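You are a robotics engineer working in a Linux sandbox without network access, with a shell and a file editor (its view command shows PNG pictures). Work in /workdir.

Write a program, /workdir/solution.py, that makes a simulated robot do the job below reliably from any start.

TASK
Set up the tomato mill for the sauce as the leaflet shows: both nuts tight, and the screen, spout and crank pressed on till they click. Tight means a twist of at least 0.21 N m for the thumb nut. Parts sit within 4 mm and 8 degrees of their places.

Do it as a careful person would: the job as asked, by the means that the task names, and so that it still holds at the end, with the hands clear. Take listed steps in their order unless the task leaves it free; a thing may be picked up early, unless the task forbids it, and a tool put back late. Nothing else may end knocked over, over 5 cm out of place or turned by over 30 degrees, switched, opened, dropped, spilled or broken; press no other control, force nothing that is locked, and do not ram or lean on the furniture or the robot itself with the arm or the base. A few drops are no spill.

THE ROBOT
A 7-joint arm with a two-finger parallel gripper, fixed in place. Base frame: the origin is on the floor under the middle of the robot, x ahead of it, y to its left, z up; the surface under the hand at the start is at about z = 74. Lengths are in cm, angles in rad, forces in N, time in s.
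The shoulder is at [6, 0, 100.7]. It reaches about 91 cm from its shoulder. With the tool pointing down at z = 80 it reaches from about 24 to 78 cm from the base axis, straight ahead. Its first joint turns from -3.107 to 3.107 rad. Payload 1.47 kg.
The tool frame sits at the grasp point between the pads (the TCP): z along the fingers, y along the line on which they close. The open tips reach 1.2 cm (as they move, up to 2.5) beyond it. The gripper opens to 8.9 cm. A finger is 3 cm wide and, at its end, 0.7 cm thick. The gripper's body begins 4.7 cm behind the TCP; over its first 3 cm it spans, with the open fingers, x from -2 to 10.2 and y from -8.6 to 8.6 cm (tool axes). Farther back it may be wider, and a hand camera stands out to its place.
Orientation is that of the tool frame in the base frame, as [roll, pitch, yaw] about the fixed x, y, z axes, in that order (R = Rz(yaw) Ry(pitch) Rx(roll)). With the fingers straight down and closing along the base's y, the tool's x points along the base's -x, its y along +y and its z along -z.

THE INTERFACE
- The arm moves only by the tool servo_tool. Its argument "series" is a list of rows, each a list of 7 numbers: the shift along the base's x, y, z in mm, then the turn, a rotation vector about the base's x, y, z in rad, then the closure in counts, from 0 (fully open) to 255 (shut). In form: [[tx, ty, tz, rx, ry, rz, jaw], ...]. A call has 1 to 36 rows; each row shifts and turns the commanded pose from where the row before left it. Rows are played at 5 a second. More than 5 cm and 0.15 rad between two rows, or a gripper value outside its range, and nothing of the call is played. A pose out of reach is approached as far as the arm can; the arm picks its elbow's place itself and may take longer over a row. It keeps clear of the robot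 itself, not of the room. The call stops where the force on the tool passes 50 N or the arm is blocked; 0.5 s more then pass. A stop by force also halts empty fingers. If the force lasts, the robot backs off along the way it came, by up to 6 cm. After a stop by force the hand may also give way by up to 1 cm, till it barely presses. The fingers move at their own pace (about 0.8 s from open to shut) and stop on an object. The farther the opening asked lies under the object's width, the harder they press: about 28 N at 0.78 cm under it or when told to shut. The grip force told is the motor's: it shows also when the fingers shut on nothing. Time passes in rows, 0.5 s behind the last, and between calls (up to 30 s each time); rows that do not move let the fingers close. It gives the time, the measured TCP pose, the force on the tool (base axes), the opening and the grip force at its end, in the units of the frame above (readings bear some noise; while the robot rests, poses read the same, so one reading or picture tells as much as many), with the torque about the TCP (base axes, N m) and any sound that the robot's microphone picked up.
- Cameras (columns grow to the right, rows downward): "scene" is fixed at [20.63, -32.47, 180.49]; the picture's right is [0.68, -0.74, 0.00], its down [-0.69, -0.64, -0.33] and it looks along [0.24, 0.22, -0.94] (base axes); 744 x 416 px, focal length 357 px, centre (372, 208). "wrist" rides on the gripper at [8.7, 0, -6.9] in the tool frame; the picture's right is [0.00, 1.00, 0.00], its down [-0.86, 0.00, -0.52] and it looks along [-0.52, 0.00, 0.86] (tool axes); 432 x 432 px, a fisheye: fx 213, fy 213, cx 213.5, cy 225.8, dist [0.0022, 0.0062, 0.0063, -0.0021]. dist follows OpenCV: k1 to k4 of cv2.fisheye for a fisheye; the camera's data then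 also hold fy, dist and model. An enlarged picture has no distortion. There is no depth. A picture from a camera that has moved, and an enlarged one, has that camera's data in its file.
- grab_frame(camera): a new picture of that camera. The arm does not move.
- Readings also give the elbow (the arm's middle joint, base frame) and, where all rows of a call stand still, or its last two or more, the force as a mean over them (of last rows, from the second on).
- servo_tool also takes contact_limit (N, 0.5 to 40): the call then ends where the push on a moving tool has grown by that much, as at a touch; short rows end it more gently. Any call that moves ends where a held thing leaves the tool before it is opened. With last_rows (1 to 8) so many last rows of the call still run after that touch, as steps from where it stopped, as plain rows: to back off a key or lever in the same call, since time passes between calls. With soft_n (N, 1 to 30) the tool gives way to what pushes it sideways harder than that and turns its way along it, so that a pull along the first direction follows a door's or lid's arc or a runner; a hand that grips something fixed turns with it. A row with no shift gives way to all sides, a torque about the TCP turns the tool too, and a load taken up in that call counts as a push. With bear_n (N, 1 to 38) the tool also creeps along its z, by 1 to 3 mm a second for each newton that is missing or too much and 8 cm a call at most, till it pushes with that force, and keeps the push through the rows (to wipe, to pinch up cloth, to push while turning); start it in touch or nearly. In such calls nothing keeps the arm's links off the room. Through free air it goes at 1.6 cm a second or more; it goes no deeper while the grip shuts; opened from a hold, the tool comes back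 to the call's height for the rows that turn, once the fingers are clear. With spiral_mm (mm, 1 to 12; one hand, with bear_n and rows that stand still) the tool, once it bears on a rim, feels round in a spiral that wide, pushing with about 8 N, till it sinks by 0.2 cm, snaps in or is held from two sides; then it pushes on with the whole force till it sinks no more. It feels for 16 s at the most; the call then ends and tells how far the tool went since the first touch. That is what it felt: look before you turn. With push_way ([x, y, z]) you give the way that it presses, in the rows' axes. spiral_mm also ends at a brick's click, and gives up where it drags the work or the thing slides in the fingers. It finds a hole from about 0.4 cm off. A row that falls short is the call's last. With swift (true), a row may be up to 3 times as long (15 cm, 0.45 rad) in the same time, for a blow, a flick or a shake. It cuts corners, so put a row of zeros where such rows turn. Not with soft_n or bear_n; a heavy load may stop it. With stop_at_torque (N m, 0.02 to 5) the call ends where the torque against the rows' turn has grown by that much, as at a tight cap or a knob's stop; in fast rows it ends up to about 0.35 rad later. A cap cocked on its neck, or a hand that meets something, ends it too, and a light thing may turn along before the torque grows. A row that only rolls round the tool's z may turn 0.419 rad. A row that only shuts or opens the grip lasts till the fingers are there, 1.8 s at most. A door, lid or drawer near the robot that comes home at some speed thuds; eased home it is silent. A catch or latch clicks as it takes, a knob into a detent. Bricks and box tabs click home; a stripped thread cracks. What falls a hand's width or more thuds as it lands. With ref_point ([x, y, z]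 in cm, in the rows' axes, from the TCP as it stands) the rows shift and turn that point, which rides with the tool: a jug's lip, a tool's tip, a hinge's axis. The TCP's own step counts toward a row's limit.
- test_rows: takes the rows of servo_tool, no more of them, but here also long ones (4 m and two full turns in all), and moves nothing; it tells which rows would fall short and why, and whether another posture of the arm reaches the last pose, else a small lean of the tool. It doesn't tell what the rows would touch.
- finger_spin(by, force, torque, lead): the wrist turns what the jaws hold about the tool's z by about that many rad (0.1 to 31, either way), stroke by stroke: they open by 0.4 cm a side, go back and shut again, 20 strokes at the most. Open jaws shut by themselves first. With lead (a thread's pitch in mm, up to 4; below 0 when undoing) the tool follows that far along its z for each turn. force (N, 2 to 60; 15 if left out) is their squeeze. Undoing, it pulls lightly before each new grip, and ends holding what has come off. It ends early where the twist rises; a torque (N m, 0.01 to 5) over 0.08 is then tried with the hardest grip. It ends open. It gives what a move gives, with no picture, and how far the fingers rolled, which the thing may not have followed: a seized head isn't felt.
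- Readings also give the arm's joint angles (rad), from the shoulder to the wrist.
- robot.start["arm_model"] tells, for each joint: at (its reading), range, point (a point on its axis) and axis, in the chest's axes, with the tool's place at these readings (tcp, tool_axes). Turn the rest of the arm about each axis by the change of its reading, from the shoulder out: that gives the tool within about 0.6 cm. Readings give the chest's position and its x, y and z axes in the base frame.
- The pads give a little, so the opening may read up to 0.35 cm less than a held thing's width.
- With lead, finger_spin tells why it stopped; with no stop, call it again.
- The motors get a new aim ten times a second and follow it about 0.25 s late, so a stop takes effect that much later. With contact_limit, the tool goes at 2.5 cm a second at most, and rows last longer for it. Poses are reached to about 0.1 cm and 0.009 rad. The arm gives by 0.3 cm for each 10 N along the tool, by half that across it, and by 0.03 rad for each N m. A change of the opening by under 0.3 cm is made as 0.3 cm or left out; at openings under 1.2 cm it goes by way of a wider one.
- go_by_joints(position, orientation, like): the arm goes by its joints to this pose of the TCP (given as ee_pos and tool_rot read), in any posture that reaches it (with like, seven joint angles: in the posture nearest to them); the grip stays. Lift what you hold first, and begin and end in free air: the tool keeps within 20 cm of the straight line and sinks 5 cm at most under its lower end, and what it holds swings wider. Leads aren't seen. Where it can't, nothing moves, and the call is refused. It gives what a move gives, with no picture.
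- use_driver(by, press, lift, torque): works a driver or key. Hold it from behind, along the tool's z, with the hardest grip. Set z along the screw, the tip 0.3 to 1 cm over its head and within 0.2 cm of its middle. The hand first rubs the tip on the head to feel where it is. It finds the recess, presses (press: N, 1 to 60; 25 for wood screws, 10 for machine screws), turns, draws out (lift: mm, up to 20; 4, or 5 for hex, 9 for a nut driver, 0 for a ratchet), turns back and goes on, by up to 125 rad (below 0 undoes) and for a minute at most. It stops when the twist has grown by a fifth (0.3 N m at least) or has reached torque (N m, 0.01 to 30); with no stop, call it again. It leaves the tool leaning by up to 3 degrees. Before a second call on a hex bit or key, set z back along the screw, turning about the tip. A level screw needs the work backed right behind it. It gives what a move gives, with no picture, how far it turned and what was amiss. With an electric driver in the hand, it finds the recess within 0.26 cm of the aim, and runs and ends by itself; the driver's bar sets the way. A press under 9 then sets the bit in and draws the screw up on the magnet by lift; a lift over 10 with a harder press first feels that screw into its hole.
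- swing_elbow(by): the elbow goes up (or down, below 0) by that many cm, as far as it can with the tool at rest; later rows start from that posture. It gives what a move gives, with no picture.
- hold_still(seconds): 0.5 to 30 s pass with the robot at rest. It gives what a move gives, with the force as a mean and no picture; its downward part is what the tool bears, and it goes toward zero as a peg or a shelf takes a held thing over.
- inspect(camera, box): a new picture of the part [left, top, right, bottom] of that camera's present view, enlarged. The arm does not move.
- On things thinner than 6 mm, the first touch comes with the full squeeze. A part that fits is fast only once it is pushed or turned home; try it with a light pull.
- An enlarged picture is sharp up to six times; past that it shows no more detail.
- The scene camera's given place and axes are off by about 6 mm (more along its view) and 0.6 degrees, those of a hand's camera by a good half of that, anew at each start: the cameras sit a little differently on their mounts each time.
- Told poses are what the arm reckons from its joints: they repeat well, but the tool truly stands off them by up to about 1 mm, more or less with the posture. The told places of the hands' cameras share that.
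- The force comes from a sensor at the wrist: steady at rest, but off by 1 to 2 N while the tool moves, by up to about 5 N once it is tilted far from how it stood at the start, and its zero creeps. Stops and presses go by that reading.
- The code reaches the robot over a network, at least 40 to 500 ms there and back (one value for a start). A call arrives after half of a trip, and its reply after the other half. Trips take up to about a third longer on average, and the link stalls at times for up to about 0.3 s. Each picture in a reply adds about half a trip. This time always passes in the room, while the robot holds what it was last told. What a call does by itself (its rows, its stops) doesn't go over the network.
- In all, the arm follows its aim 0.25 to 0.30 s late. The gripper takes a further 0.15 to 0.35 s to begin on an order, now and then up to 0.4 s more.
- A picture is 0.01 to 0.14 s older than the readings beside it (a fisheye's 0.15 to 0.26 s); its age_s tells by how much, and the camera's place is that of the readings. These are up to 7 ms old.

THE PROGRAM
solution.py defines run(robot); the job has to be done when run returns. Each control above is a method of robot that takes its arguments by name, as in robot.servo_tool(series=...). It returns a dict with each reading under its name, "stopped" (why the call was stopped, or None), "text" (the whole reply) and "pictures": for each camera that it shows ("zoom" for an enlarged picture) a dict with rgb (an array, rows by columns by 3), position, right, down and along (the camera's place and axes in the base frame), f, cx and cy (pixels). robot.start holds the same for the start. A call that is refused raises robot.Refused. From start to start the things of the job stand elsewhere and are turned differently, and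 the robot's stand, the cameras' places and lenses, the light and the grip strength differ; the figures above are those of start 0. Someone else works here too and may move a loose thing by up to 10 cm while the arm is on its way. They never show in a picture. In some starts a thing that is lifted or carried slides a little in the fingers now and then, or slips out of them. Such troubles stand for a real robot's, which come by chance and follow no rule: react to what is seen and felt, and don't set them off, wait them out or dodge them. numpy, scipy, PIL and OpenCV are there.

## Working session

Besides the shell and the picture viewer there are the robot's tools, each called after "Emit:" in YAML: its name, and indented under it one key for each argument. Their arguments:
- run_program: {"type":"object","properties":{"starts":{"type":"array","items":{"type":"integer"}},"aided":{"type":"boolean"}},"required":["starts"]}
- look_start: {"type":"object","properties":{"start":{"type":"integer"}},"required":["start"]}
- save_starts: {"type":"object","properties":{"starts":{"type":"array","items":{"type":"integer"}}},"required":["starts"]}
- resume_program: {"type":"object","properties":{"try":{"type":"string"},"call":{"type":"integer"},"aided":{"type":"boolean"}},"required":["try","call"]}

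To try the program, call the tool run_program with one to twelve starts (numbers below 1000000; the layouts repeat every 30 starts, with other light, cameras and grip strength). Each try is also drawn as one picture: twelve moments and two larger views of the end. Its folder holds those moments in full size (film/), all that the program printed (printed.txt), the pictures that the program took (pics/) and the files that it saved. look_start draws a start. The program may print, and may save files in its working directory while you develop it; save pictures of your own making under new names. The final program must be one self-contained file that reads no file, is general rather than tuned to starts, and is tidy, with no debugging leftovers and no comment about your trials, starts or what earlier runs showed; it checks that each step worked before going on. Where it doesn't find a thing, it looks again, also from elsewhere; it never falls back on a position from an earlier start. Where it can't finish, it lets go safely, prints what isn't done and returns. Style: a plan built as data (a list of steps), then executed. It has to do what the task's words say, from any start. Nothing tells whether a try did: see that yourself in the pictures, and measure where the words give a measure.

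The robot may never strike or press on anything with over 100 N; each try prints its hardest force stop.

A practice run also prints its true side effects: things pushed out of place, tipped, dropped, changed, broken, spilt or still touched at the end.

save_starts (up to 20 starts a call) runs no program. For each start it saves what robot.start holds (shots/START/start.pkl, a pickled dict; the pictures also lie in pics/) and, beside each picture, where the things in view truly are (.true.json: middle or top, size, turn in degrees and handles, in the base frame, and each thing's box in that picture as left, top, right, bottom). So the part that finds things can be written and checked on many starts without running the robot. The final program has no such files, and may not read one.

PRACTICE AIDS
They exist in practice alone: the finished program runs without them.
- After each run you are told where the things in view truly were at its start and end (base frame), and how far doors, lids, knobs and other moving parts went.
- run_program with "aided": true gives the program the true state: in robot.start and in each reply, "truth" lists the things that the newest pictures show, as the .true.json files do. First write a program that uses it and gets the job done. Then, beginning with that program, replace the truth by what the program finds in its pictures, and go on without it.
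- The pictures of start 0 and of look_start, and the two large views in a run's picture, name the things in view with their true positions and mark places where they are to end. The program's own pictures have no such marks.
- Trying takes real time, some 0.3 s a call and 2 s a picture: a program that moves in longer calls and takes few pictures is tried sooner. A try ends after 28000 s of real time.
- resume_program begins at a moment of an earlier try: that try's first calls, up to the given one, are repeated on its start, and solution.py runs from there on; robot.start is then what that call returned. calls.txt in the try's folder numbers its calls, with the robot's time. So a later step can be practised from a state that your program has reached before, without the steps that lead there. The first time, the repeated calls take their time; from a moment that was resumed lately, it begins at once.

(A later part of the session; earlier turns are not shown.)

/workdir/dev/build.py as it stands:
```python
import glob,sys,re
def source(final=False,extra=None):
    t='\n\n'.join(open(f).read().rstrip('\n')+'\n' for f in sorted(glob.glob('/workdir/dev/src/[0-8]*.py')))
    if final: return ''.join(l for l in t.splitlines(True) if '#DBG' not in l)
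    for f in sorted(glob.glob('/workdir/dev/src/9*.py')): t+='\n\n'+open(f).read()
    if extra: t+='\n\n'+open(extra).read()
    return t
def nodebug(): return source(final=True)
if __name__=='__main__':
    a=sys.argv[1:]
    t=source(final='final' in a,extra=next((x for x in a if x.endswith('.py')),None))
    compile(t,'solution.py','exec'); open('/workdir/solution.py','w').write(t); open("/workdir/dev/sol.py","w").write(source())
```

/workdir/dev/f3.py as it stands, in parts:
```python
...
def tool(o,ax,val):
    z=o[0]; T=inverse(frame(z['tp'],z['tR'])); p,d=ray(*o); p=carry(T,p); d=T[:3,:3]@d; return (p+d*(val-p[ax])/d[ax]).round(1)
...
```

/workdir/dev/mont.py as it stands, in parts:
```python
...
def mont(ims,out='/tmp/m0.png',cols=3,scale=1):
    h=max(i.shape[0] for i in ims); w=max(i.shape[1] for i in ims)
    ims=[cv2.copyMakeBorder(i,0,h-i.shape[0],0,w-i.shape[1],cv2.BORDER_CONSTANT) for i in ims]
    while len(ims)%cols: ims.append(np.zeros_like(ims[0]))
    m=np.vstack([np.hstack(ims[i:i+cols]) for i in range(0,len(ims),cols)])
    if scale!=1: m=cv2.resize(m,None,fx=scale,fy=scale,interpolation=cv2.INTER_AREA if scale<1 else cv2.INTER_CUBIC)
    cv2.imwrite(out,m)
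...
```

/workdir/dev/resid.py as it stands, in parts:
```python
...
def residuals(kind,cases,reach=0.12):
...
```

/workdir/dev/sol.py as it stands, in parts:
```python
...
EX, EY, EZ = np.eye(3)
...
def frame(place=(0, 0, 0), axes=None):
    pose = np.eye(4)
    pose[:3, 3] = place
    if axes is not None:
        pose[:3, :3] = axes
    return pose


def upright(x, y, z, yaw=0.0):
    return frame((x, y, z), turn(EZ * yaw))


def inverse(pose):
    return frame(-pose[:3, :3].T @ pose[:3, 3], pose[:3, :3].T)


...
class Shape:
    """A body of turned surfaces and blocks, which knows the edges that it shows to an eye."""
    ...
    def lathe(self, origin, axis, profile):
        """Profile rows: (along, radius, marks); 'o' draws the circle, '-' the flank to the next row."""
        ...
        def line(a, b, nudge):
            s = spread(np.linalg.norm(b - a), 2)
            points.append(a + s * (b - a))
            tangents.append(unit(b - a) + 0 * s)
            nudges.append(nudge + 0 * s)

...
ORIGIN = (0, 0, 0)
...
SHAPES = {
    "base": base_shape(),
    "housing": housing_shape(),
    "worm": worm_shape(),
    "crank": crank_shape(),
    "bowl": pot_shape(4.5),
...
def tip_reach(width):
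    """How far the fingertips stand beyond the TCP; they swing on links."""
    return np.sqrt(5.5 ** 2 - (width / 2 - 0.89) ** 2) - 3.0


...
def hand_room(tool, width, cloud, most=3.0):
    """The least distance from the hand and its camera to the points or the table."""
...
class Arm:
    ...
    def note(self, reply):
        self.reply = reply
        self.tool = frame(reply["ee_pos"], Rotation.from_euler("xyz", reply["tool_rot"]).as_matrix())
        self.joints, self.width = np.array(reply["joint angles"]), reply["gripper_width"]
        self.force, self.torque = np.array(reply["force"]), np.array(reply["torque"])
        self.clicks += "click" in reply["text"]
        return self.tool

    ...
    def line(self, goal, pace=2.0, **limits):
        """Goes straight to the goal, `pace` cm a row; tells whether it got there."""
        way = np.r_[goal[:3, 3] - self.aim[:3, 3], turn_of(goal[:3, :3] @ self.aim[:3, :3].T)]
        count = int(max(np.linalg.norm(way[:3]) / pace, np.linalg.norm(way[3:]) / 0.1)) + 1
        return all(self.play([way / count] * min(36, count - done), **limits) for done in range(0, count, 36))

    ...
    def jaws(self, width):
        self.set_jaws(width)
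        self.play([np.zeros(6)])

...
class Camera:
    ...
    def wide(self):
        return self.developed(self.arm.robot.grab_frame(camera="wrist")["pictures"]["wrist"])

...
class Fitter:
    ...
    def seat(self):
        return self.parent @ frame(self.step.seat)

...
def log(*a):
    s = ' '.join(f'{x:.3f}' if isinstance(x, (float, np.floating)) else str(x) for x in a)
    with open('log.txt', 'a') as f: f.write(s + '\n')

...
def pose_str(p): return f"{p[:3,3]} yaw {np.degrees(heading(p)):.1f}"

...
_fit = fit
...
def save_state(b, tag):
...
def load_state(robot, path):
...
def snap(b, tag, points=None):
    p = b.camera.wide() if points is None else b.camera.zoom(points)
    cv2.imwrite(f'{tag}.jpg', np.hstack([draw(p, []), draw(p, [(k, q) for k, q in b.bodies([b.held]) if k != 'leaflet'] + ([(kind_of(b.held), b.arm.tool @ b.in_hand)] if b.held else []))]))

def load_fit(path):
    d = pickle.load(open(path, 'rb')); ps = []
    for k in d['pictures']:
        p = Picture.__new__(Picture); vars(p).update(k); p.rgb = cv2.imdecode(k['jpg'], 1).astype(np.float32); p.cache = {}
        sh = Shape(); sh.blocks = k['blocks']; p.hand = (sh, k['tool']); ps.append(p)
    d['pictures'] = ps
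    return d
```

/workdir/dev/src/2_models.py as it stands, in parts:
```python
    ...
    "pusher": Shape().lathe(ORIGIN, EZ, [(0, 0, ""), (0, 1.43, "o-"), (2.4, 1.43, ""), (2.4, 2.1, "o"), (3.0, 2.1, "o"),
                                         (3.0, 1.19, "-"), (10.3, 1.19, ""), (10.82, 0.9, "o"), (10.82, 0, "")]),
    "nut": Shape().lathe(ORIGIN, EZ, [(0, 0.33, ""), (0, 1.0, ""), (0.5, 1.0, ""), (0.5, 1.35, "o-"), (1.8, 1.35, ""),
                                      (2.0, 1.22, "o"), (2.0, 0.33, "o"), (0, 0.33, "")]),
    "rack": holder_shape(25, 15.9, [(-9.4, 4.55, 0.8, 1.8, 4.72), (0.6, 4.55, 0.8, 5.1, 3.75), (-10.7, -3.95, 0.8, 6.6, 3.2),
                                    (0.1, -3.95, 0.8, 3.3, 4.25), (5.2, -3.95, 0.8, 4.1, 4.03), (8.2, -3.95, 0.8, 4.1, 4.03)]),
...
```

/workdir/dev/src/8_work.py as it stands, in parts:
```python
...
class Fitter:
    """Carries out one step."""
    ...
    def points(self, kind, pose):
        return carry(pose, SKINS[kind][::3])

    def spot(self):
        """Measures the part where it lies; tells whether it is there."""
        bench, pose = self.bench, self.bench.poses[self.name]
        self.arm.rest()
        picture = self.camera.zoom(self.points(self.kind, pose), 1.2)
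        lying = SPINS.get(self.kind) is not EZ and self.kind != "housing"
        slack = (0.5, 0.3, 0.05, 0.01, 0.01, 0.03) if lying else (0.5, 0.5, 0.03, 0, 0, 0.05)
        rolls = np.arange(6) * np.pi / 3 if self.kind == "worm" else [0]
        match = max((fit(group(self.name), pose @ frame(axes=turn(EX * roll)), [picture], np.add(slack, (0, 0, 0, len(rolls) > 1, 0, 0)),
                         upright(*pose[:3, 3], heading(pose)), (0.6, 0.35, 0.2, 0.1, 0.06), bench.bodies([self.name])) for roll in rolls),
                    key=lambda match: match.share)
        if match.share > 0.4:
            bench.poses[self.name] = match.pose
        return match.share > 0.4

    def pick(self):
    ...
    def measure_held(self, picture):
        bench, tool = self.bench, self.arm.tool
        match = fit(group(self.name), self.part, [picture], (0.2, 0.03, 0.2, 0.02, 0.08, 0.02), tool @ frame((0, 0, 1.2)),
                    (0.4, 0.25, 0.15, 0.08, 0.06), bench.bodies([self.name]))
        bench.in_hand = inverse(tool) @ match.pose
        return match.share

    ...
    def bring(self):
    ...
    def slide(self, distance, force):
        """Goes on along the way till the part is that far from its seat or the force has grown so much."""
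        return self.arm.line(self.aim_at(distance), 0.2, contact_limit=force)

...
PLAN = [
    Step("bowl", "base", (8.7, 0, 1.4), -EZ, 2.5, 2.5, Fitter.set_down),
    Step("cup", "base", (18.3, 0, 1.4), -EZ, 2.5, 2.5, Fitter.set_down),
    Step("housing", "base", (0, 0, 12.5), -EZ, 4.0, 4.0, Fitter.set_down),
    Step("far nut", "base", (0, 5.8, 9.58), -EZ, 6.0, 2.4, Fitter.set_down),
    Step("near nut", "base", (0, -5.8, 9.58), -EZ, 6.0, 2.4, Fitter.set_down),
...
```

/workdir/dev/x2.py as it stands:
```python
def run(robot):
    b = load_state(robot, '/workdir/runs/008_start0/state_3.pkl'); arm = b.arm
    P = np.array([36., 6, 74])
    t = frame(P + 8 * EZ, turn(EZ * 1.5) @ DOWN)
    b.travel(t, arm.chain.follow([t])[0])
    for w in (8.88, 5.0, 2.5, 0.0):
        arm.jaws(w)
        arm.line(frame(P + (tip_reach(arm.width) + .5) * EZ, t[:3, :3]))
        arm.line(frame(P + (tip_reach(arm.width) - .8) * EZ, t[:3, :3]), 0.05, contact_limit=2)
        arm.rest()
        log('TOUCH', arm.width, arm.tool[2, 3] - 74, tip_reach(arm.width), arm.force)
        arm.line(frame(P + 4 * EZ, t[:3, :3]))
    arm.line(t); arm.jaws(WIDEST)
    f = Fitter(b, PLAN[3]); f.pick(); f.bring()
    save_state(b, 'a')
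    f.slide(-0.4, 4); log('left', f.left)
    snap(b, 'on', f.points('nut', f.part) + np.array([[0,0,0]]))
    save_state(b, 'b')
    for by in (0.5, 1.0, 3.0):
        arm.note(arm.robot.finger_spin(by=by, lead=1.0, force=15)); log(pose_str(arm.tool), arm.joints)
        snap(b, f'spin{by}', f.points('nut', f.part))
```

View /workdir/start0/pics/000_scene.png

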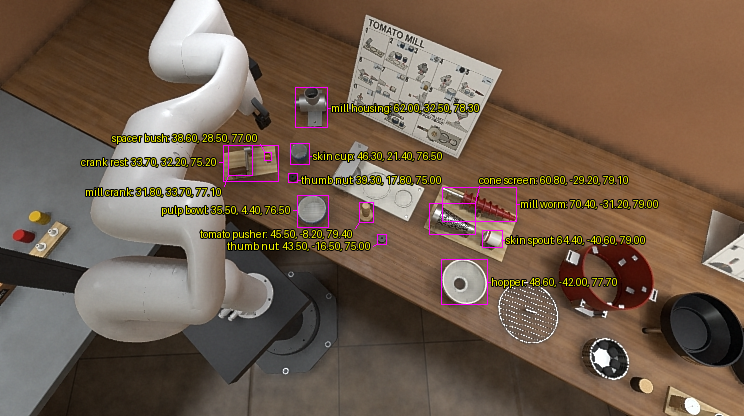

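```bash
cd /workdir; ls runs; ls runs/008_start0 runs/009*; tail -50 runs/009*/log.txt | cut -c1-330
```

```text
003_start10
004_start0
005_start0
006_start0
007_start0
007_start6
008_start0
009_start0
010_start0
010_start13
010_start6
runs/008_start0:
calls.txt
film
film.png
fits
log.txt
pics
printed.txt
solution.py
state_0.pkl
state_1.pkl
state_2.pkl
state_3.pkl

runs/009_start0:
calls.txt
film
film.png
fits
log.txt
on.jpg
pics
printed.txt
solution.py
spin0.5.jpg
spin1.0.jpg
spin3.0.jpg
state_a.pkl
state_b.pkl
  #145 servo t281 r11 [ 0.    0.   -1.25]  [36.01  5.95 76.74] F [ 0.1 -0.4 -0.3] T [0.06 0.01 0.  ] w 5.080 0.000  
  #146 servo t284 r13 [ 0.   0.  -1.3] {'contact_limit': 2} [36.04  5.99 76.28] F [ 0.  -0.2  0. ] T [ 0.03 -0.01  0.  ] w 5.080 0.100  stopped in row 12: the force on the tool changed by as much as was asked; the commanded pose now lies on the row's line, as far along as the tool got
  #147 hold_ t285 r14  {'seconds': 0.5} [36.03  5.98 76.28] F [ 0.1 -0.4 -0.2] T [0.05 0.02 0.  ] w 5.080 0.100  mean force: [0.08, -0.19, -0.15]
TOUCH 5.080 2.280 2.247 [ 0.1 -0.4 -0.2]
  #148 servo t286 r15 [0.   0.   1.72]  [36.07  6.   78.  ] F [ 0.4 -0.3 -0.3] T [ 0.04  0.04 -0.02] w 5.080 0.100  
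  #149 servo t288 r16 [0. 0. 0.]  [36.07  6.   78.  ] F [-0.1 -0.2 -0.2] T [ 0.03 -0.01  0.  ] w 2.560 0.100  mean force: [0.04, -0.17, -0.31]
  #150 servo t289 r17 [ 0.    0.   -1.01]  [35.92  6.02 76.98] F [-0.2 -0.1 -0.1] T [ 0.   -0.02  0.  ] w 2.560 0.000  
  #151 servo t292 r19 [ 0.   0.  -1.3] {'contact_limit': 2} [35.99  6.   76.51] F [-0.2  0.   0.8] T [-0.01 -0.04  0.  ] w 2.560 0.100  stopped in row 11: the force on the tool changed by as much as was asked; the commanded pose now lies on the row's line, as far along as the tool got
  #152 hold_ t293 r19  {'seconds': 0.5} [35.99  6.   76.51] F [0.2 0.  0.5] T [-0.01 -0.02  0.01] w 2.560 0.000  mean force: [0.17, -0.1, 0.51]
TOUCH 2.560 2.510 2.486 [0.2 0.  0.5]
  #153 servo t294 r20 [0.   0.   1.49]  [35.93  5.99 77.99] F [ 0.1 -0.3 -0.2] T [ 0.04  0.01 -0.01] w 2.560 0.000  
  #154 servo t295 r21 [0. 0. 0.]  [35.95  6.02 78.  ] F [ 0.2 -0.1 -0.2] T [ 0.    0.02 -0.01] w 0.000 22.700  mean force: [0.09, -0.29, -0.31]
  #155 servo t296 r22 [ 0.    0.   -1.07]  [35.95  6.01 76.88] F [ 0.  -0.3 -0.3] T [0.05 0.   0.01] w 0.000 22.600  
  #156 servo t300 r24 [ 0.   0.  -1.3] {'contact_limit': 2} [35.98  6.03 76.41] F [ 0.1 -0.4 -0.1] T [ 0.05 -0.01  0.  ] w 0.000 22.500  stopped in row 12: the force on the tool changed by as much as was asked; the commanded pose now lies on the row's line, as far along as the tool got
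  #157 hold_ t301 r25  {'seconds': 0.5} [35.99  6.03 76.41] F [-0.1 -0.4 -0.3] T [ 0.05 -0.02  0.  ] w 0.000 22.300  mean force: [-0.02, -0.39, -0.25]
TOUCH 0.000 2.410 2.428 [-0.1 -0.4 -0.3]
  #158 servo t302 r25 [0.   0.   1.59]  [35.98  6.04 78.06] F [-0.1 -0.3 -0.3] T [ 0.04 -0.01  0.  ] w 0.000 22.600  
  #159 servo t303 r26 [0. 0. 4.]  [35.96  5.98 82.05] F [-0.2 -0.3 -0.1] T [ 0.04 -0.03  0.  ] w 0.000 22.600  
  #160 servo t305 r28 [0. 0. 0.]  [35.98  5.99 82.05] F [ 0.1 -0.3 -0.2] T [0.04 0.01 0.  ] w 8.880 0.100  mean force: [0.07, -0.29, -0.28]
  #161 go_by t311 r35   [36.01  6.01 89.31] F [ 0.1 -0.5  0. ] T [0.07 0.   0.01] w 8.880 0.000 [ 0.22 -0.48 -0.03  2.72 -0.01  0.9  -1.29] 
  #162 go_by t314 r37   [ 43.48 -16.51  88.99] F [-0.1 -0.1 -0.2] T [ 0.02 -0.02  0.  ] w 8.880 0.000 [-0.36 -0.1  -0.06  2.39 -0.01  0.85  0.12] 
  #163 hold_ t315 r38  {'seconds': 0.5} [ 43.48 -16.46  89.  ] F [ 0.  -0.1 -0.5] T [0.02 0.01 0.  ] w 8.880 0.000  mean force: [-0.08, -0.11, -0.31]
 fit1 nut share 0.49 [ 43.41 -16.4   73.94] yaw 0.0 moved [-0.04  0.04 -0.04] [0.   0.   0.01]  0.1s
  #165 servo t318 r40 [-0.04  0.04 -7.47]  [ 43.42 -16.38  81.56] F [ 0.  -0.2 -0.2] T [0.02 0.   0.  ] w 4.360 0.000  
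  #166 servo t320 r42 [ 0.   0.  -4.5] {'contact_limit': 6} [ 43.42 -16.41  77.  ] F [ 0.  -0.2 -0.2] T [0.03 0.   0.01] w 4.360 0.100  
  #167 servo t322 r44 [0. 0. 0.]  [ 43.42 -16.41  77.02] F [ 0.  -0.3 -0.4] T [ 0.04 -0.01  0.  ] w 2.640 28.500  mean force: [-0.08, -0.18, -0.25]
  #168 servo t324 r46 [0.  0.  1.5]  [ 43.42 -16.42  78.57] F [ 0.  -0.2 -0.6] T [0.03 0.   0.  ] w 2.640 28.000  
  #169 servo t326 r47 [0.  0.  4.5]  [ 43.39 -16.37  83.1 ] F [ 0.   0.1 -0.4] T [-0.02  0.    0.  ] w 2.640 28.100  
  #170 go_by t327 r50   [ 43.42 -16.35  96.12] F [ 0.1 -0.2 -0.6] T [0.02 0.02 0.  ] w 2.640 28.600 [-0.34 -0.2  -0.07  2.27 -0.02  1.07  0.12] 
  #171 go_by t329 r52   [58.51  6.61 96.09] F [ 0.  -0.1 -0.3] T [0.01 0.   0.  ] w 2.640 27.900 [ 0.12  0.2   0.01  1.8  -0.    1.14  0.12] 
  #172 go_by t330 r54   [58.53  6.5  92.65] F [-0.2  0.  -0.6] T [-0.01 -0.02  0.01] w 2.640 28.000 [ 0.12  0.24  0.01  1.87 -0.    1.04  0.12] 
  #173 hold_ t332 r55  {'seconds': 0.5} [58.54  6.51 92.67] F [-0.1  0.  -0.4] T [ 0.   -0.02  0.  ] w 2.640 28.000  mean force: [-0.09, -0.01, -0.41]
 fit2 nut share 0.52 [58.01  6.53 89.18] yaw 30.2 moved [-0.44 -0.    0.41] [ 0.74 -2.37  0.06]  0.1s
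 fit3 base share 0.76 [52.85  4.94 73.99] yaw -74.6 moved [-0.01 -0.01 -0.02] [-0.    0.1   0.04]  0.1s
  #176 servo t333 r58 [0.37 0.01 0.41]  [58.85  6.48 93.07] F [ 0.4  0.5 -0.4] T [-0.05  0.06 -0.01] w 2.640 28.200  
  #177 servo t336 r61 [-0.01  0.   -3.6 ] {'contact_limit': 6} [58.88  6.47 89.45] F [ 0.1 -0.2 -0.4] T [0.03 0.   0.  ] w 2.640 27.900  
  #178 hold_ t337 r62  {'seconds': 0.5} [58.88  6.47 89.48] F [ 0.  -0.2 -0.3] T [0.03 0.   0.  ] w 2.640 28.100  mean force: [0.0, -0.14, -0.48]
 fit4 nut share 0.51 [58.37  6.46 85.86] yaw 30.2 moved [-0.12  0.    0.11] [-0.21 -0.6  -0.05]  0.1s
 fit5 base share 0.75 [52.83  4.92 73.98] yaw -74.6 moved [-0.01 -0.02 -0.01] [0.02 0.04 0.  ]  0.1s
  #181 servo t339 r65 [ 0.1  -0.02  0.1 ]  [58.99  6.47 89.61] F [ 0.   0.  -0.4] T [0.   0.   0.01] w 2.640 27.900  
== state a at call 181
  #182 servo t342 r69 [-0.01  0.   -2.8 ] {'contact_limit': 4} [58.96  6.51 88.13] F [ 0.   0.  -0.1] T [0.01 0.01 0.  ] w 2.640 28.200  stopped in row 10: the force on the tool changed by as much as was asked; the commanded pose now lies on the row's line, as far along as the tool got
left 0.967
== state b at call 183
  #184 finge t348 r76  {'by': 0.5, 'lead': 1.0, 'force': 15} [58.94  6.47 88.12] F [ 0.   0.1 -0.5] T [-0.01  0.    0.  ] w 3.920 0.100  mean force: [0.04, 0.05, -0.36] | heard: thud | fingers rolled: 0.506 | strokes: 1
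[58.94  6.47 88.12] yaw -28.4 [ 0.18  0.27 -0.05  1.97  0.01  0.86  0.62]
  #186 finge t351 r79  {'by': 1.0, 'lead': 1.0, 'force': 15} [58.94  6.47 88.12] F [ 0.   0.  -0.4] T [ 0.   -0.01  0.01] w 0.000 20.700  mean force: [0.04, 0.08, -0.4] | fingers rolled: 0.0 | strokes: 0 | stopped: the jaws are shut, and hold nothing
[58.94  6.47 88.12] yaw -28.4 [ 0.18  0.27 -0.05  1.97  0.01  0.86  0.62]
  #188 finge t354 r81  {'by': 3.0, 'lead': 1.0, 'force': 15} [58.94  6.47 88.12] F [-0.2  0.  -0.5] T [ 0.   -0.02  0.01] w 0.000 21.300  mean force: [0.02, 0.1, -0.45] | fingers rolled: 0.0 | strokes: 0 | stopped: the jaws are shut, and hold nothing
[58.94  6.47 88.12] yaw -28.4 [ 0.18  0.27 -0.05  1.97  0.01  0.86  0.62]
```

```bash
cd /workdir/runs/009_start0; python3 -c "
import cv2,numpy as np
ims=[cv2.imread(f'fits/{i:03d}.jpg') for i in (1,2,4,5)]
print([i.shape for i in ims])
cv2.imwrite('/tmp/m0.png',np.vstack([np.hstack(ims[:2]),np.hstack(ims[2:])]))
"; cat /workdir/dev/resid.py; cat /workdir/dev/mont.py
```

```text
[(432, 432, 3), (432, 432, 3), (432, 432, 3), (432, 432, 3)]
"""per-primitive residuals of a kind over (picture, pose, screens) cases"""
exec(open('/workdir/dev/sol.py').read())
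import glob,json,copy as _c
def residuals(kind,cases,reach=0.12):
    sh=SHAPES[kind]; out=[]
    prims=[('rims',i) for i in range(len(sh.rims))]+[('flanks',i) for i in range(len(sh.flanks))]+[('bars',i) for i in range(len(sh.bars))]+[('curves',i) for i in range(len(sh.curves))]
    for a,i in prims:
        one=_c.copy(sh); one.rims,one.flanks,one.bars,one.curves=[],[],[],[]; getattr(one,a).append(getattr(sh,a)[i]); SHAPES[kind]=one
        A=[];y=[];w=[];n=0
        for pic,pose,screens in cases:
            sc=pic.scale(pose[:3,3])
            pts,nrm=pic.outline([(kind,pose)],max(.05,4/sc),screens); px=pic.project(pts); ok=pic.holds(px)
            if ok.sum()<3: continue
            pts,nrm,px=pts[ok],nrm[ok],px[ok]; loc=carry(inverse(pose),pts); e=getattr(sh,a)[i]
            if a=='bars': t=unit(e[1]-e[0]); k=[j for j in range(3) if abs(t[j])<.5]; dirs=[np.tile(np.eye(3)[j],(len(loc),1)) for j in k]
            else:
                o,ax=(e[0],e[1]) if a!='curves' else (np.zeros(3),EX)
                rad=loc-o-np.outer((loc-o)@ax,ax); dirs=[unit(rad),np.tile(ax,(len(loc),1))]
            J=np.column_stack([((pic.project(carry(pose,loc+1e-3*d))-px)*nrm).sum(1)/1e-3 for d in dirs])
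            width=np.clip(reach*sc,2.5,30); o_,s_=pic.edge_offsets(px,nrm,width)
            b=s_*np.exp(-.5*(o_/(.6*width))**2); j=b.argmax(1); r=np.arange(len(j))
            A.append(J/sc); y.append(o_[r,j]/sc); w.append(s_[r,j]); n+=len(j)
        if not n: continue
        A=np.vstack(A);y=np.concatenate(y);w=np.concatenate(w); x=np.zeros(2)
        for sg in (.08,.05,.03,.02,.02):
            ww=w*np.exp(-.5*((y-A@x)/sg)**2); x=np.linalg.solve(A.T@(A*ww[:,None])+.02*n*np.eye(2)*(.05,.05),A.T@(ww*y))
        e=getattr(sh,a)[i]
        d={'rims':lambda:f'at {e[0]} r {e[2]}','flanks':lambda:f'{e[2:]}','bars':lambda:f'{e[0]}-{e[1]}','curves':lambda:''}[a]()
        print(f'  {a[:-1]:6s}{d:44s} n {n:4d} share {ww.mean():.2f} dr {x[0]:+.3f} dt {x[1]:+.3f}')
    SHAPES[kind]=sh
def from_json(f,fix,width,tool):
    d=json.load(open(f[:-4]+'.json')); d={k:np.array(v) if isinstance(v,list) else v for k,v in d.items()}; d['rgb']=cv2.imread(f)[:,:,::-1]
    return Picture(d,fix,(hand_shape(width),tool))
import cv2,numpy as np,sys,glob,pickle
def mont(ims,out='/tmp/m0.png',cols=3,scale=1):
    h=max(i.shape[0] for i in ims); w=max(i.shape[1] for i in ims)
    ims=[cv2.copyMakeBorder(i,0,h-i.shape[0],0,w-i.shape[1],cv2.BORDER_CONSTANT) for i in ims]
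    while len(ims)%cols: ims.append(np.zeros_like(ims[0]))
    m=np.vstack([np.hstack(ims[i:i+cols]) for i in range(0,len(ims),cols)])
    if scale!=1: m=cv2.resize(m,None,fx=scale,fy=scale,interpolation=cv2.INTER_AREA if scale<1 else cv2.INTER_CUBIC)
    cv2.imwrite(out,m)
if __name__=='__main__':
    cols=int(sys.argv[1]); sc=float(sys.argv[2])
    ims=[]
    for f in sys.argv[3:]:
        i=cv2.imread(f); cv2.putText(i,f.split('/')[-1][:-4],(3,14),0,0.45,(0,255,255),1); ims.append(i)
    mont(ims,cols=cols,scale=sc)
```

View /tmp/m0.png

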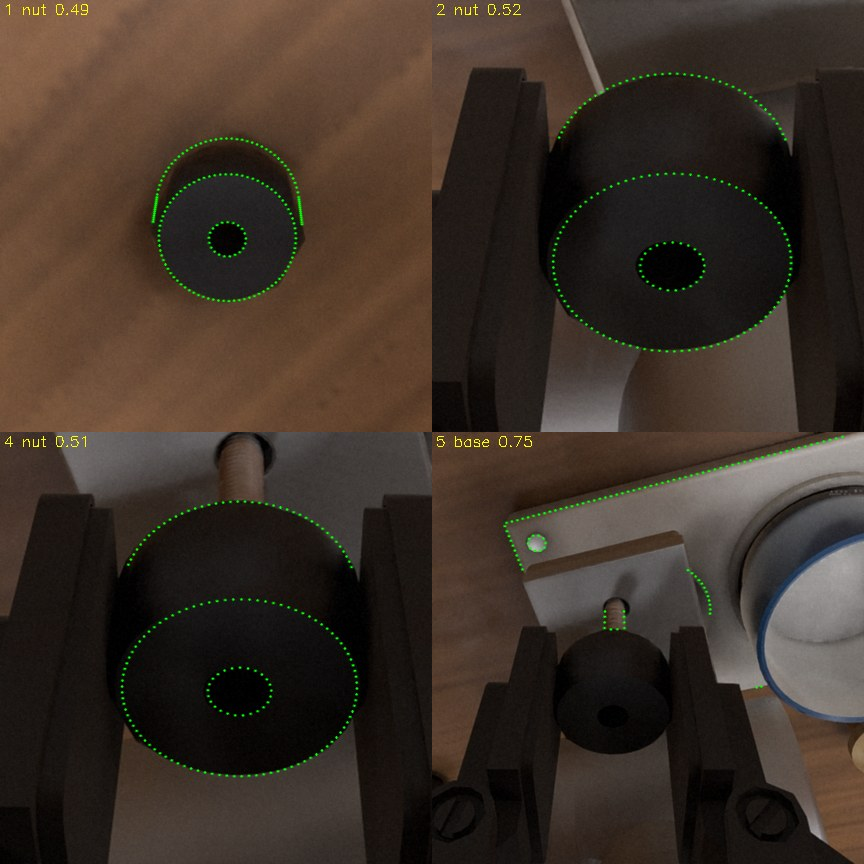

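```bash
cd /workdir/dev; python3 build.py x2.py; cat > t8.py <<'EOF'
exec(open('resid.py').read())
QUIET=True
R='/workdir/runs/009_start0/fits/'
d1,d2,d4=[load_fit(R+f'{i:03d}.pkl') for i in (1,2,4)]
SHAPES['nut']=Shape().lathe(ORIGIN, EZ, [(0, 0.33, ""), (0, 1.0, ""), (0.5, 1.0, ""), (0.5, 1.2, ""), (2.0, 1.2, "o"), (2.0, 0.325, "o"), (0, 0.33, "")])
inh=inverse(d2['pictures'][0].hand[1])@d2['pose']
print(inh)
cases=[]
for d in (d2,d4):
    p=d['pictures'][0]; tool=p.hand[1]
    for zs in (0.001,0.3):
        m=_fit(d['members'],tool@inh,[p],(0.2,0.2,zs,0.001,0.001,0),tool@frame((0,0,1.2)),(0.4,.25,.15,.08,.05,.04))
        print(zs,(inverse(tool)@m.pose)[:3,3],m.share)
        if zs<.01: cases.append((p,m.pose,()))
residuals('nut',cases,0.06)
for r,z in ((1.2,0.0),(1.2,0.3),(1.2,.5),(1.0,0),(1.35,.5)):
    SHAPES['nut']=Shape().lathe(ORIGIN, EZ, [(z, 0.33, ""),  (z, r, "o"), (2.0, 1.2, ""), (2.0, 0.325, ""), (0, 0.33, "")])
    residuals('nut',cases,0.2)
from mont import mont
ims=[]
for p,pose,_ in cases:
    im=np.clip(p.rgb[:,:,::-1]*3,0,255).astype(np.uint8).copy()
    ims.append(im)
p=d1['pictures'][0]; ims.append(np.clip(p.rgb[:,:,::-1]*3,0,255).astype(np.uint8).copy())
mont(ims)
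EOF
python3 t8.py
```

```text
Traceback (most recent call last):
  File "/workdir/dev/t8.py", line 4, in <module>
    d1,d2,d4=[load_fit(R+f'{i:03d}.pkl') for i in (1,2,4)]
              ~~~~~~~~^^^^^^^^^^^^^^^^^^
  File "<string>", line 1374, in load_fit
FileNotFoundError: [Errno 2] No such file or directory: '/workdir/runs/009_start0/fits/001.pkl'
```

View /tmp/m0.png

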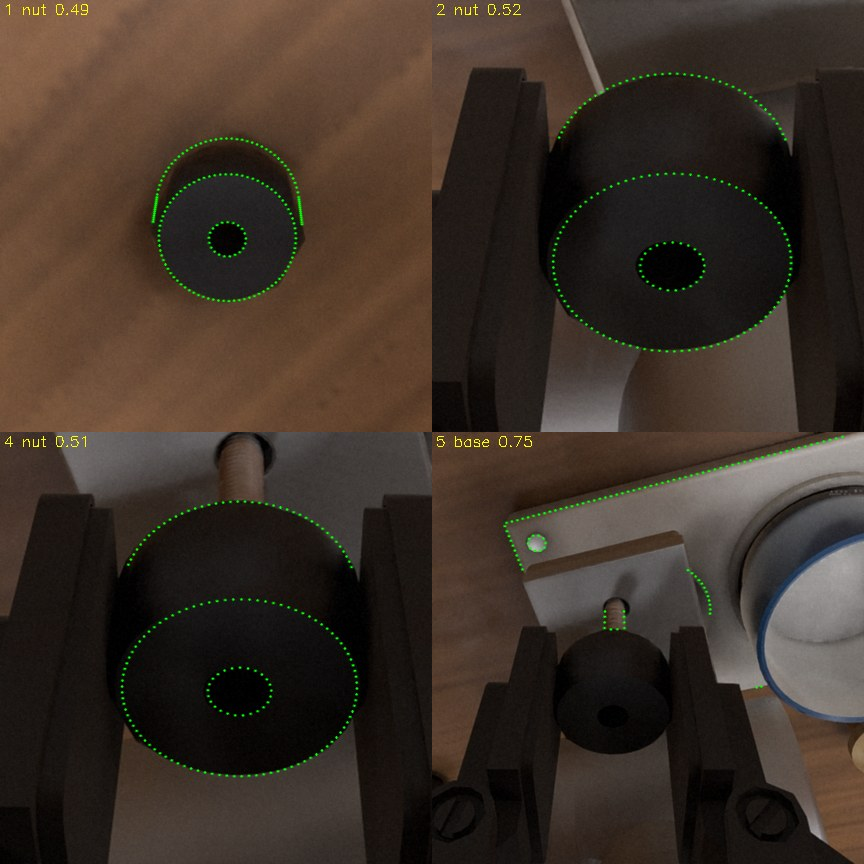

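```bash
cd /workdir/dev; python3 - <<'EOF'
import re
p='src/2_models.py'; s=open(p).read()
a=s.index('    "nut": Shape()'); b=s.index('    "rack": holder')
s=s[:a]+'''    "nut": Shape().lathe(ORIGIN, EZ, [(0, 0.33, ""), (0, 1.2, ""), (0.5, 1.2, ""), (0.5, 1.3, ""), (1.6, 1.3, ""),
                                      (2.0, 1.2, "o"), (2.0, 0.325, "o"), (0, 0.33, "")]),
'''+s[b:]
s=s.replace('(3.0, 1.19, "-"), (10.3, 1.19, "")','(3.0, 1.19, "-"), (10.3, 1.22, "")')
open(p,'w').write(s)
p='src/8_work.py'; s=open(p).read()
s=s.replace("(0.2, 0.03, 0.2, 0.02, 0.08, 0.02), tool","(0.2, 0.15, 0.01 if self.kind == 'nut' else 0.1, 0.01, 0.01 if self.kind == 'nut' else 0.05, 0.01), tool")
s=s.replace("(0.5, 0.5, 0.03, 0, 0, 0.05)","(0.5, 0.5, 0.01, 0, 0, 0.05)")
open(p,'w').write(s)
EOF
cat > x2.py <<'EOF'
def run(robot):
    b = load_state(robot, '/workdir/runs/008_start0/state_3.pkl'); arm = b.arm
    f = Fitter(b, PLAN[3]); f.pick(); log(b.in_hand[:3, 3]); f.bring(); log(b.in_hand[:3, 3])
    save_state(b, 'a')
    f.slide(-0.4, 4); log('left', f.left)
    snap(b, 'on', f.points('nut', f.part) + np.array([[0,0,0]]))
    save_state(b, 'b')
    for by in (3.0, 6.0):
        arm.note(arm.robot.finger_spin(by=by, lead=1.0, force=15)); log(pose_str(arm.tool), arm.joints, f.left)
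        snap(b, f'spin{by}', f.points('nut', f.part))
EOF
python3 build.py x2.py
```

```text
(no output)
```

Emit:
resume_program:
  try: "008_start0"
  call: 136

```text
start 0: the program ran to its end; ended at 360 s after 28 calls; force stops 0; side effects: mill nut0 is still touched; picture: runs/011_start0/film.png
truly, at the start (base frame, cm): mill housing middle [62.0, 32.5, 78.3], turned -45.0 degrees; mill worm middle [70.4, -31.2, 79.0], turned -20.0 degrees; spacer bush middle [38.6, 28.5, 77.0], turned -49.0 degrees; hopper middle [48.6, -42.0, 77.7], turned -75.0 degrees; tomato pusher middle [45.5, -8.2, 79.4], turned -68.0 degrees; pulp bowl middle [35.5, 4.4, 76.5], turned 66.0 degrees; skin cup middle [46.3, 21.4, 76.5], turned -98.0 degrees; thumb nut middle [43.5, -16.5, 75.0], turned -101.0 degrees; thumb nut middle [39.3, 17.8, 75.0], turned 63.0 degrees; cone screen middle [60.8, -29.2, 79.1], turned 81.0 degrees; skin spout middle [64.4, -40.6, 79.0], turned 96.0 degrees; mill crank middle [31.8, 33.7, 77.1], turned 53.0 degrees; crank rest middle [33.7, 32.2, 75.2], turned -37.0 degrees
truly, at the end (base frame, cm): mill housing middle [52.5, 5.9, 87.4], turned -76.0 degrees; mill worm middle [70.4, -31.2, 79.0], turned -20.0 degrees; spacer bush middle [38.6, 28.5, 77.0], turned -49.0 degrees; hopper middle [48.6, -42.0, 77.7], turned -75.0 degrees; tomato pusher middle [45.5, -8.2, 79.4], turned -68.0 degrees; pulp bowl middle [55.3, -3.5, 77.9], turned 51.0 degrees; skin cup middle [57.8, -12.9, 77.9], turned -173.0 degrees; thumb nut middle [58.5, 6.4, 85.3], turned -102.0 degrees; thumb nut middle [39.3, 17.8, 75.0], turned 63.0 degrees; cone screen middle [60.8, -29.2, 79.1], turned 81.0 degrees; skin spout middle [64.4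, -40.6, 79.0], turned 96.0 degrees; mill crank middle [31.8, 33.7, 77.1], turned 53.0 degrees; leaflet middle [84.8, 6.1, 87.3], turned -75.0 degrees; crank rest middle [33.7, 32.2, 75.2], turned -37.0 degrees; drying rack middle [66.2, -33.0, 76.3], turned -73.0 degrees
```

```bash
cd /workdir/runs/011_start0; cut -c1-400 log.txt; python3 /workdir/dev/mont.py 2 0.8 on.jpg spin3.0.jpg spin6.0.jpg fits/004.jpg
```

```text
  #137 go_by t269 r7   [52.9   4.94 99.23] F [ 0.2 -0.5 -0.5] T [0.06 0.02 0.  ] w 8.840 0.100 [ 0.14 -0.01 -0.03  1.98 -0.    1.17  1.41] 
  #138 go_by t271 r8   [ 43.38 -16.47  99.2 ] F [ 0.1 -0.4 -0.3] T [0.06 0.02 0.  ] w 8.880 0.100 [-0.4  -0.22 -0.02  2.2  -0.    1.16  0.38] 
  #139 go_by t273 r9   [ 43.47 -16.44  89.04] F [-0.3 -0.2 -0.1] T [ 0.02 -0.04  0.01] w 8.880 0.000 [-0.39 -0.1  -0.02  2.38 -0.    0.86  0.38] 
  #140 hold_ t274 r10  {'seconds': 0.5} [ 43.46 -16.44  89.05] F [ 0.1 -0.3 -0.1] T [0.04 0.01 0.  ] w 8.880 0.100  mean force: [0.0, -0.4, -0.2]
 fit1 nut share 0.73 [ 43.4  -16.41  73.98] yaw 0.0 moved [-0.05  0.04  0.  ] [ 0.  0. -0.]  0.1s
  #142 servo t277 r12 [-0.05  0.04 -7.43]  [ 43.42 -16.39  81.61] F [ 0.1 -0.3 -0.3] T [0.03 0.01 0.01] w 4.360 0.100  
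  #143 servo t280 r14 [ 0.   0.  -4.5] {'contact_limit': 6} [ 43.41 -16.42  77.02] F [ 0.  -0.4 -0.1] T [ 0.05  0.   -0.01] w 4.360 0.100  
  #144 servo t281 r15 [0. 0. 0.]  [ 43.42 -16.43  77.05] F [-0.1 -0.3  0.1] T [ 0.04 -0.01 -0.01] w 2.760 28.400  mean force: [-0.04, -0.33, -0.06]
  #145 servo t283 r16 [0.  0.  1.5]  [ 43.4  -16.4   78.63] F [ 0.  -0.3 -0.5] T [0.03 0.   0.  ] w 2.760 28.100  
  #146 servo t284 r18 [0.  0.  4.5]  [ 43.39 -16.4   83.11] F [ 0.  -0.4 -0.5] T [ 0.05 -0.01  0.  ] w 2.760 27.900  
[0.   0.   3.08]
  #147 go_by t286 r20   [ 43.43 -16.36  96.09] F [ 0.1 -0.2 -0.6] T [ 0.03  0.02 -0.01] w 2.720 27.500 [-0.37 -0.19 -0.04  2.27 -0.01  1.07  0.38] 
  #148 go_by t289 r22   [58.47  6.28 96.07] F [ 0.  -0.1 -0.4] T [0.01 0.   0.  ] w 2.720 27.600 [ 0.12  0.2  -0.    1.81  0.01  1.13  0.11] 
  #149 go_by t290 r24   [58.47  6.37 92.68] F [-0.3 -0.2 -0.3] T [ 0.01 -0.06 -0.01] w 2.720 28.300 [ 0.12  0.23 -0.    1.87  0.    1.04  0.12] 
  #150 hold_ t291 r25  {'seconds': 0.5} [58.42  6.32 92.63] F [ 0.1 -0.2 -0.3] T [ 0.03  0.   -0.01] w 2.720 27.800  mean force: [0.05, -0.26, -0.4]
 fit2 nut share 0.83 [58.51  6.36 89.54] yaw 45.1 moved [ 0.08 -0.03  0.  ] [ 0.04  0.2  -0.  ]  0.1s
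 fit3 base share 0.72 [52.85  4.93 74.01] yaw -74.6 moved [-0.01 -0.02  0.  ] [0.02 0.13 0.05]  0.1s
  #153 servo t294 r29 [-0.06 -0.05  0.  ]  [58.44  6.45 92.65] F [-0.1 -0.2 -0.4] T [ 0.03 -0.03 -0.01] w 2.720 27.700  
  #154 servo t296 r31 [-0.01  0.   -3.6 ] {'contact_limit': 6} [58.43  6.41 89.04] F [ 0.2 -0.4 -0.3] T [0.06 0.03 0.01] w 2.720 28.000  
  #155 hold_ t298 r32  {'seconds': 0.5} [58.44  6.41 89.07] F [ 0.1 -0.4 -0.4] T [0.05 0.01 0.  ] w 2.720 28.500  mean force: [0.03, -0.37, -0.34]
 fit4 nut share 0.76 [58.48  6.43 85.98] yaw 45.1 moved [-0.03  0.    0.  ] [ 0.03  0.1  -0.  ]  0.1s
 fit5 base share 0.76 [52.84  4.93 74.  ] yaw -74.7 moved [-0.   -0.01 -0.01] [ 0.02  0.01 -0.03]  0.1s
  #158 servo t300 r34 [ 0.03 -0.01 -0.01]  [58.44  6.41 89.07] F [ 0.  -0.3 -0.5] T [0.04 0.   0.  ] w 2.720 27.900  
[ 0.06 -0.03  3.09]
== state a at call 158
  #159 servo t302 r37 [-0.01  0.   -2.8 ] {'contact_limit': 4} [58.41  6.42 87.39] F [ 0.1 -0.3  0.1] T [0.06 0.02 0.  ] w 2.720 27.800  stopped in row 11: the force on the tool changed by as much as was asked; the commanded pose now lies on the row's line, as far along as the tool got
left 0.740
== state b at call 160
  #161 finge t357 r81  {'by': 3.0, 'lead': 1.0, 'force': 15} [58.58  6.39 88.71] F [-0.2  0.   0.1] T [-0.01  0.    0.  ] w 0.000 22.100  mean force: [0.21, 0.36, 0.51] | fingers rolled: 0.698 | strokes: 1 | stopped: the grip shut on nothing
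[58.58  6.39 88.71] yaw -9.5 [ 0.16  0.29 -0.04  1.91  0.01  0.95  0.28] 2.060
  #163 finge t360 r85  {'by': 6.0, 'lead': 1.0, 'force': 15} [58.58  6.39 88.71] F [ 0.  -0.2 -0.1] T [0.01 0.01 0.  ] w 0.000 22.500  mean force: [-0.06, -0.15, -0.16] | fingers rolled: 0.0 | strokes: 0 | stopped: the jaws are shut, and hold nothing
[58.58  6.39 88.71] yaw -9.5 [ 0.16  0.29 -0.04  1.91  0.01  0.95  0.28] 2.060
```

View /tmp/m0.png

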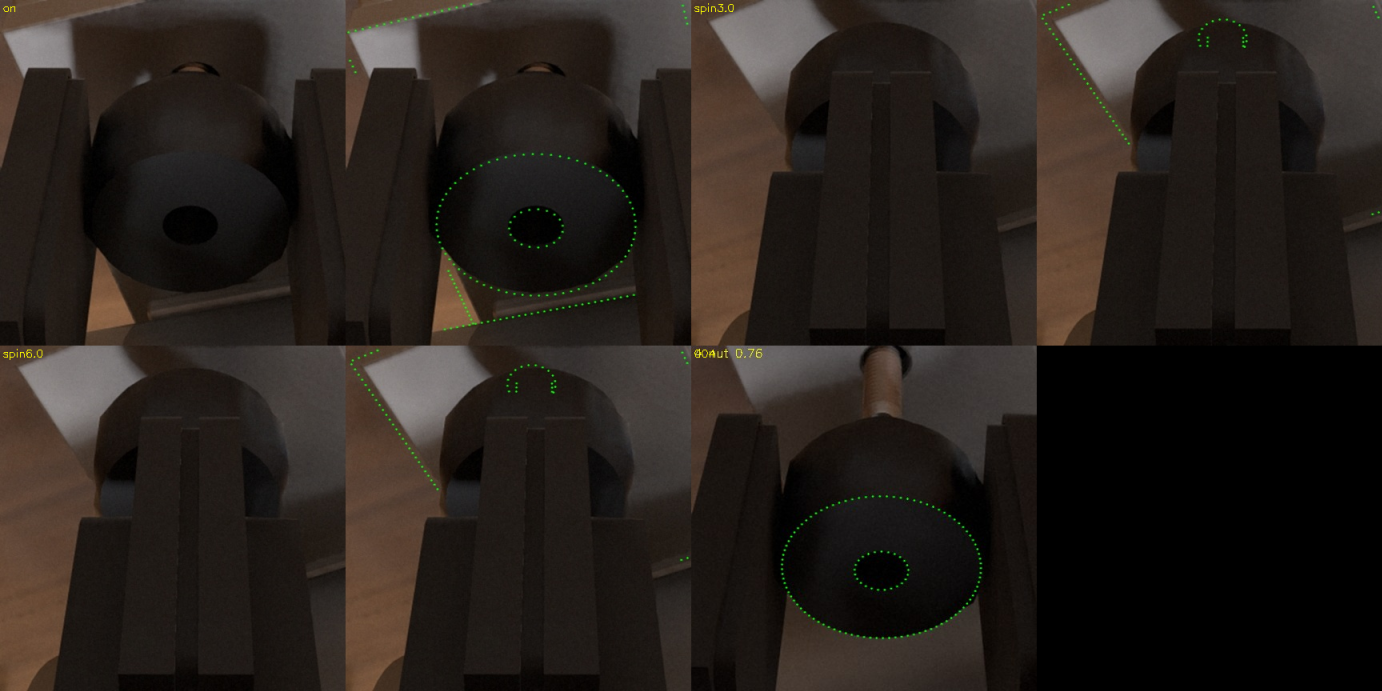

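```bash
cd /workdir/runs/011_start0; tail -12 calls.txt | cut -c1-300; ls film; cat printed.txt
```

```text
153 294.0 s servo_tool
154 296.4 s servo_tool
155 297.7 s hold_still
156 297.9 s inspect
157 298.3 s inspect
158 299.5 s servo_tool
159 302.4 s servo_tool
160 302.6 s inspect
161 357.0 s finger_spin
162 357.2 s inspect
163 359.8 s finger_spin
164 360.1 s inspect
00_262s.png
01_262s.png
02_277s.png
03_277s.png
04_277s.png
05_291s.png
06_291s.png
07_357s.png
08_357s.png
09_357s.png
10_360s.png
11_360s.png
```

View /workdir/runs/011_start0/film.png

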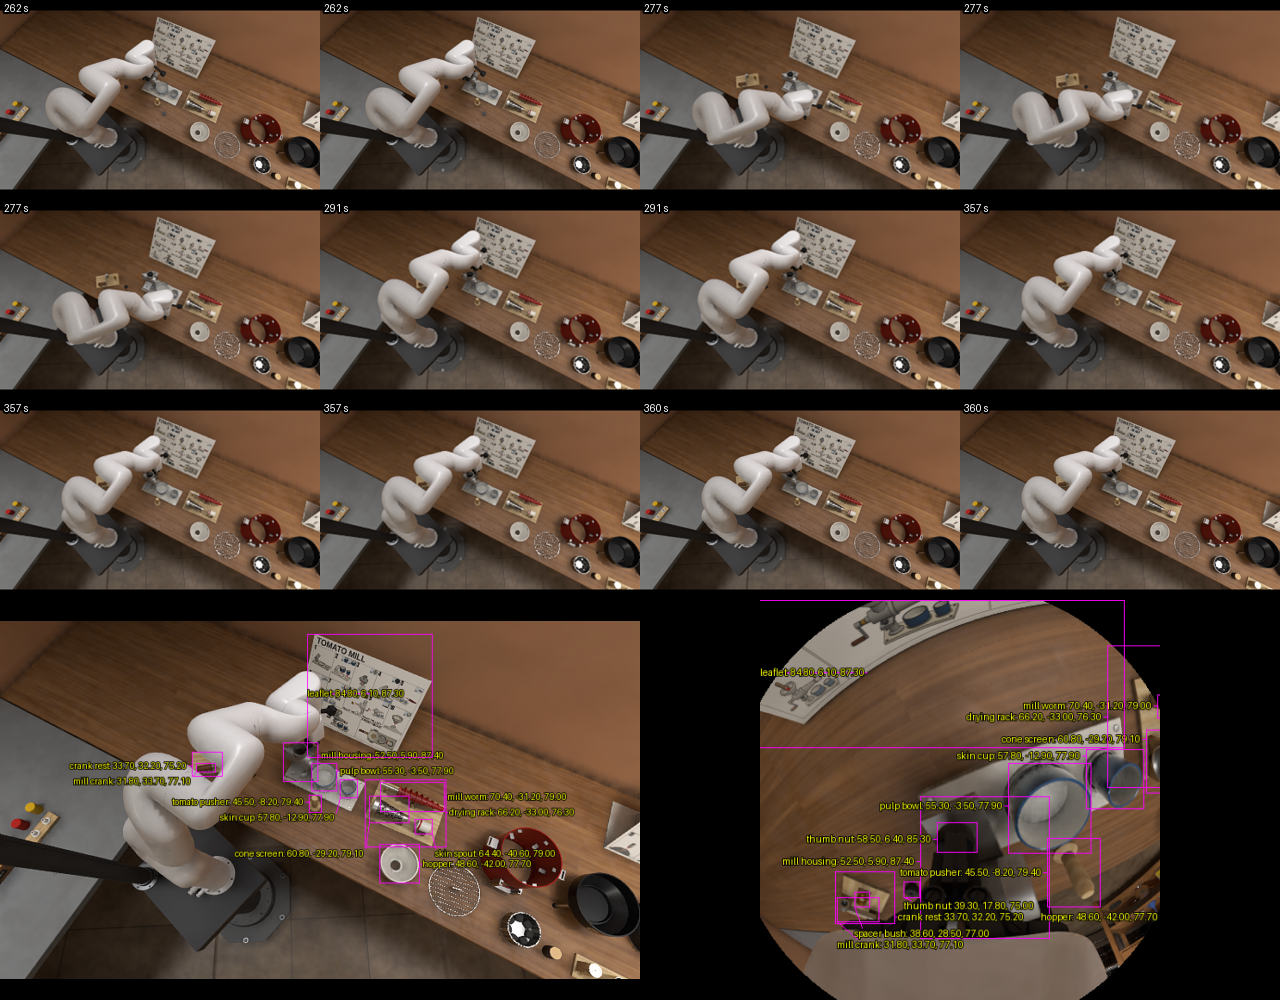

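```bash
cd /workdir/dev; cat > x2.py <<'EOF'
def truth(b, name):
    b.camera.wide()
    return [(t['name'], t.get('middle'), t.get('turn', t.get('turned'))) for t in b.arm.robot.truth if name in t['name']]
def run(robot):
    b = load_state(robot, '/workdir/runs/011_start0/state_b.pkl'); arm = b.arm
    f = Fitter(b, PLAN[3])
    b.camera.wide(); log([t for t in arm.robot.truth if 'nut' in t['name']])
    cloud = b.cloud([f.name])
    mid = frame(f.seat[:3, 3] + (0.75 + tip_reach(2.7)) * EZ, arm.aim[:3, :3])
    for a in np.arange(-1.2, 1.21, .1): log(round(a, 1), hand_room(mid @ upright(0, 0, 0, a), 3.6, cloud), hand_room(mid @ upright(0, 0, 0, a), 2.7, cloud))
    def rows(counts, a, n): return [[0, 0, 0, 0, 0, 0, counts]] + [[0, 0, 0, *map(float, arm.aim[:3, 2] * a / n), counts]] * n
    arm.note(arm.robot.servo_tool(series=rows(255, 0.5, 2), stop_at_torque=0.12))
    arm.aim = arm.aim @ upright(0, 0, 0, .5)
    arm.jaws(3.7); op = arm.counts
    arm.line(mid @ upright(0, 0, 0, .5))
    for i in range(60):
        r = arm.robot.servo_tool(series=rows(op, -1.0, 3) + rows(255, 1.0, 3), stop_at_torque=0.12); arm.note(r)
        if i % 6 == 0 or r['stopped']:
            b.camera.wide(); log([t for t in arm.robot.truth if 'nut' in t['name']][0], arm.joints[6])
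        if r['stopped']: break
    save_state(b, 'c')
    snap(b, 'end', f.points('nut', f.part))
EOF
python3 build.py x2.py
```

```text
(no output)
```

Emit:
resume_program:
  try: "011_start0"
  call: 160
  aided: true

```text
start 0: the program ran to its end; ended at 309 s after 7 calls; force stops 0; side effects: none; picture: runs/012_start0/film.png
truly, at the start (base frame, cm): mill housing middle [62.0, 32.5, 78.3], turned -45.0 degrees; mill worm middle [70.4, -31.2, 79.0], turned -20.0 degrees; spacer bush middle [38.6, 28.5, 77.0], turned -49.0 degrees; hopper middle [48.6, -42.0, 77.7], turned -75.0 degrees; tomato pusher middle [45.5, -8.2, 79.4], turned -68.0 degrees; pulp bowl middle [35.5, 4.4, 76.5], turned 66.0 degrees; skin cup middle [46.3, 21.4, 76.5], turned -98.0 degrees; thumb nut middle [43.5, -16.5, 75.0], turned -101.0 degrees; thumb nut middle [39.3, 17.8, 75.0], turned 63.0 degrees; cone screen middle [60.8, -29.2, 79.1], turned 81.0 degrees; skin spout middle [64.4, -40.6, 79.0], turned 96.0 degrees; mill crank middle [31.8, 33.7, 77.1], turned 53.0 degrees; crank rest middle [33.7, 32.2, 75.2], turned -37.0 degrees
truly, at the end (base frame, cm): mill housing middle [52.7, 5.8, 87.4], turned -75.0 degrees; mill worm middle [70.4, -31.2, 79.0], turned -20.0 degrees; hopper middle [48.6, -42.0, 77.7], turned -75.0 degrees; tomato pusher middle [45.5, -8.2, 79.4], turned -68.0 degrees; pulp bowl middle [55.3, -3.5, 77.9], turned 51.0 degrees; skin cup middle [57.8, -12.9, 77.9], turned -173.0 degrees; thumb nut middle [58.5, 6.4, 85.3], turned -86.0 degrees; cone screen middle [60.8, -29.2, 79.1], turned 81.0 degrees; skin spout middle [64.4, -40.6, 79.0], turned 96.0 degrees; mill crank middle [31.8, 33.7, 77.1], turned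 53.0 degrees; leaflet middle [84.8, 6.1, 87.3], turned -75.0 degrees; crank rest middle [33.7, 32.2, 75.2], turned -37.0 degrees; drying rack middle [66.2, -33.0, 76.3], turned -73.0 degrees
```

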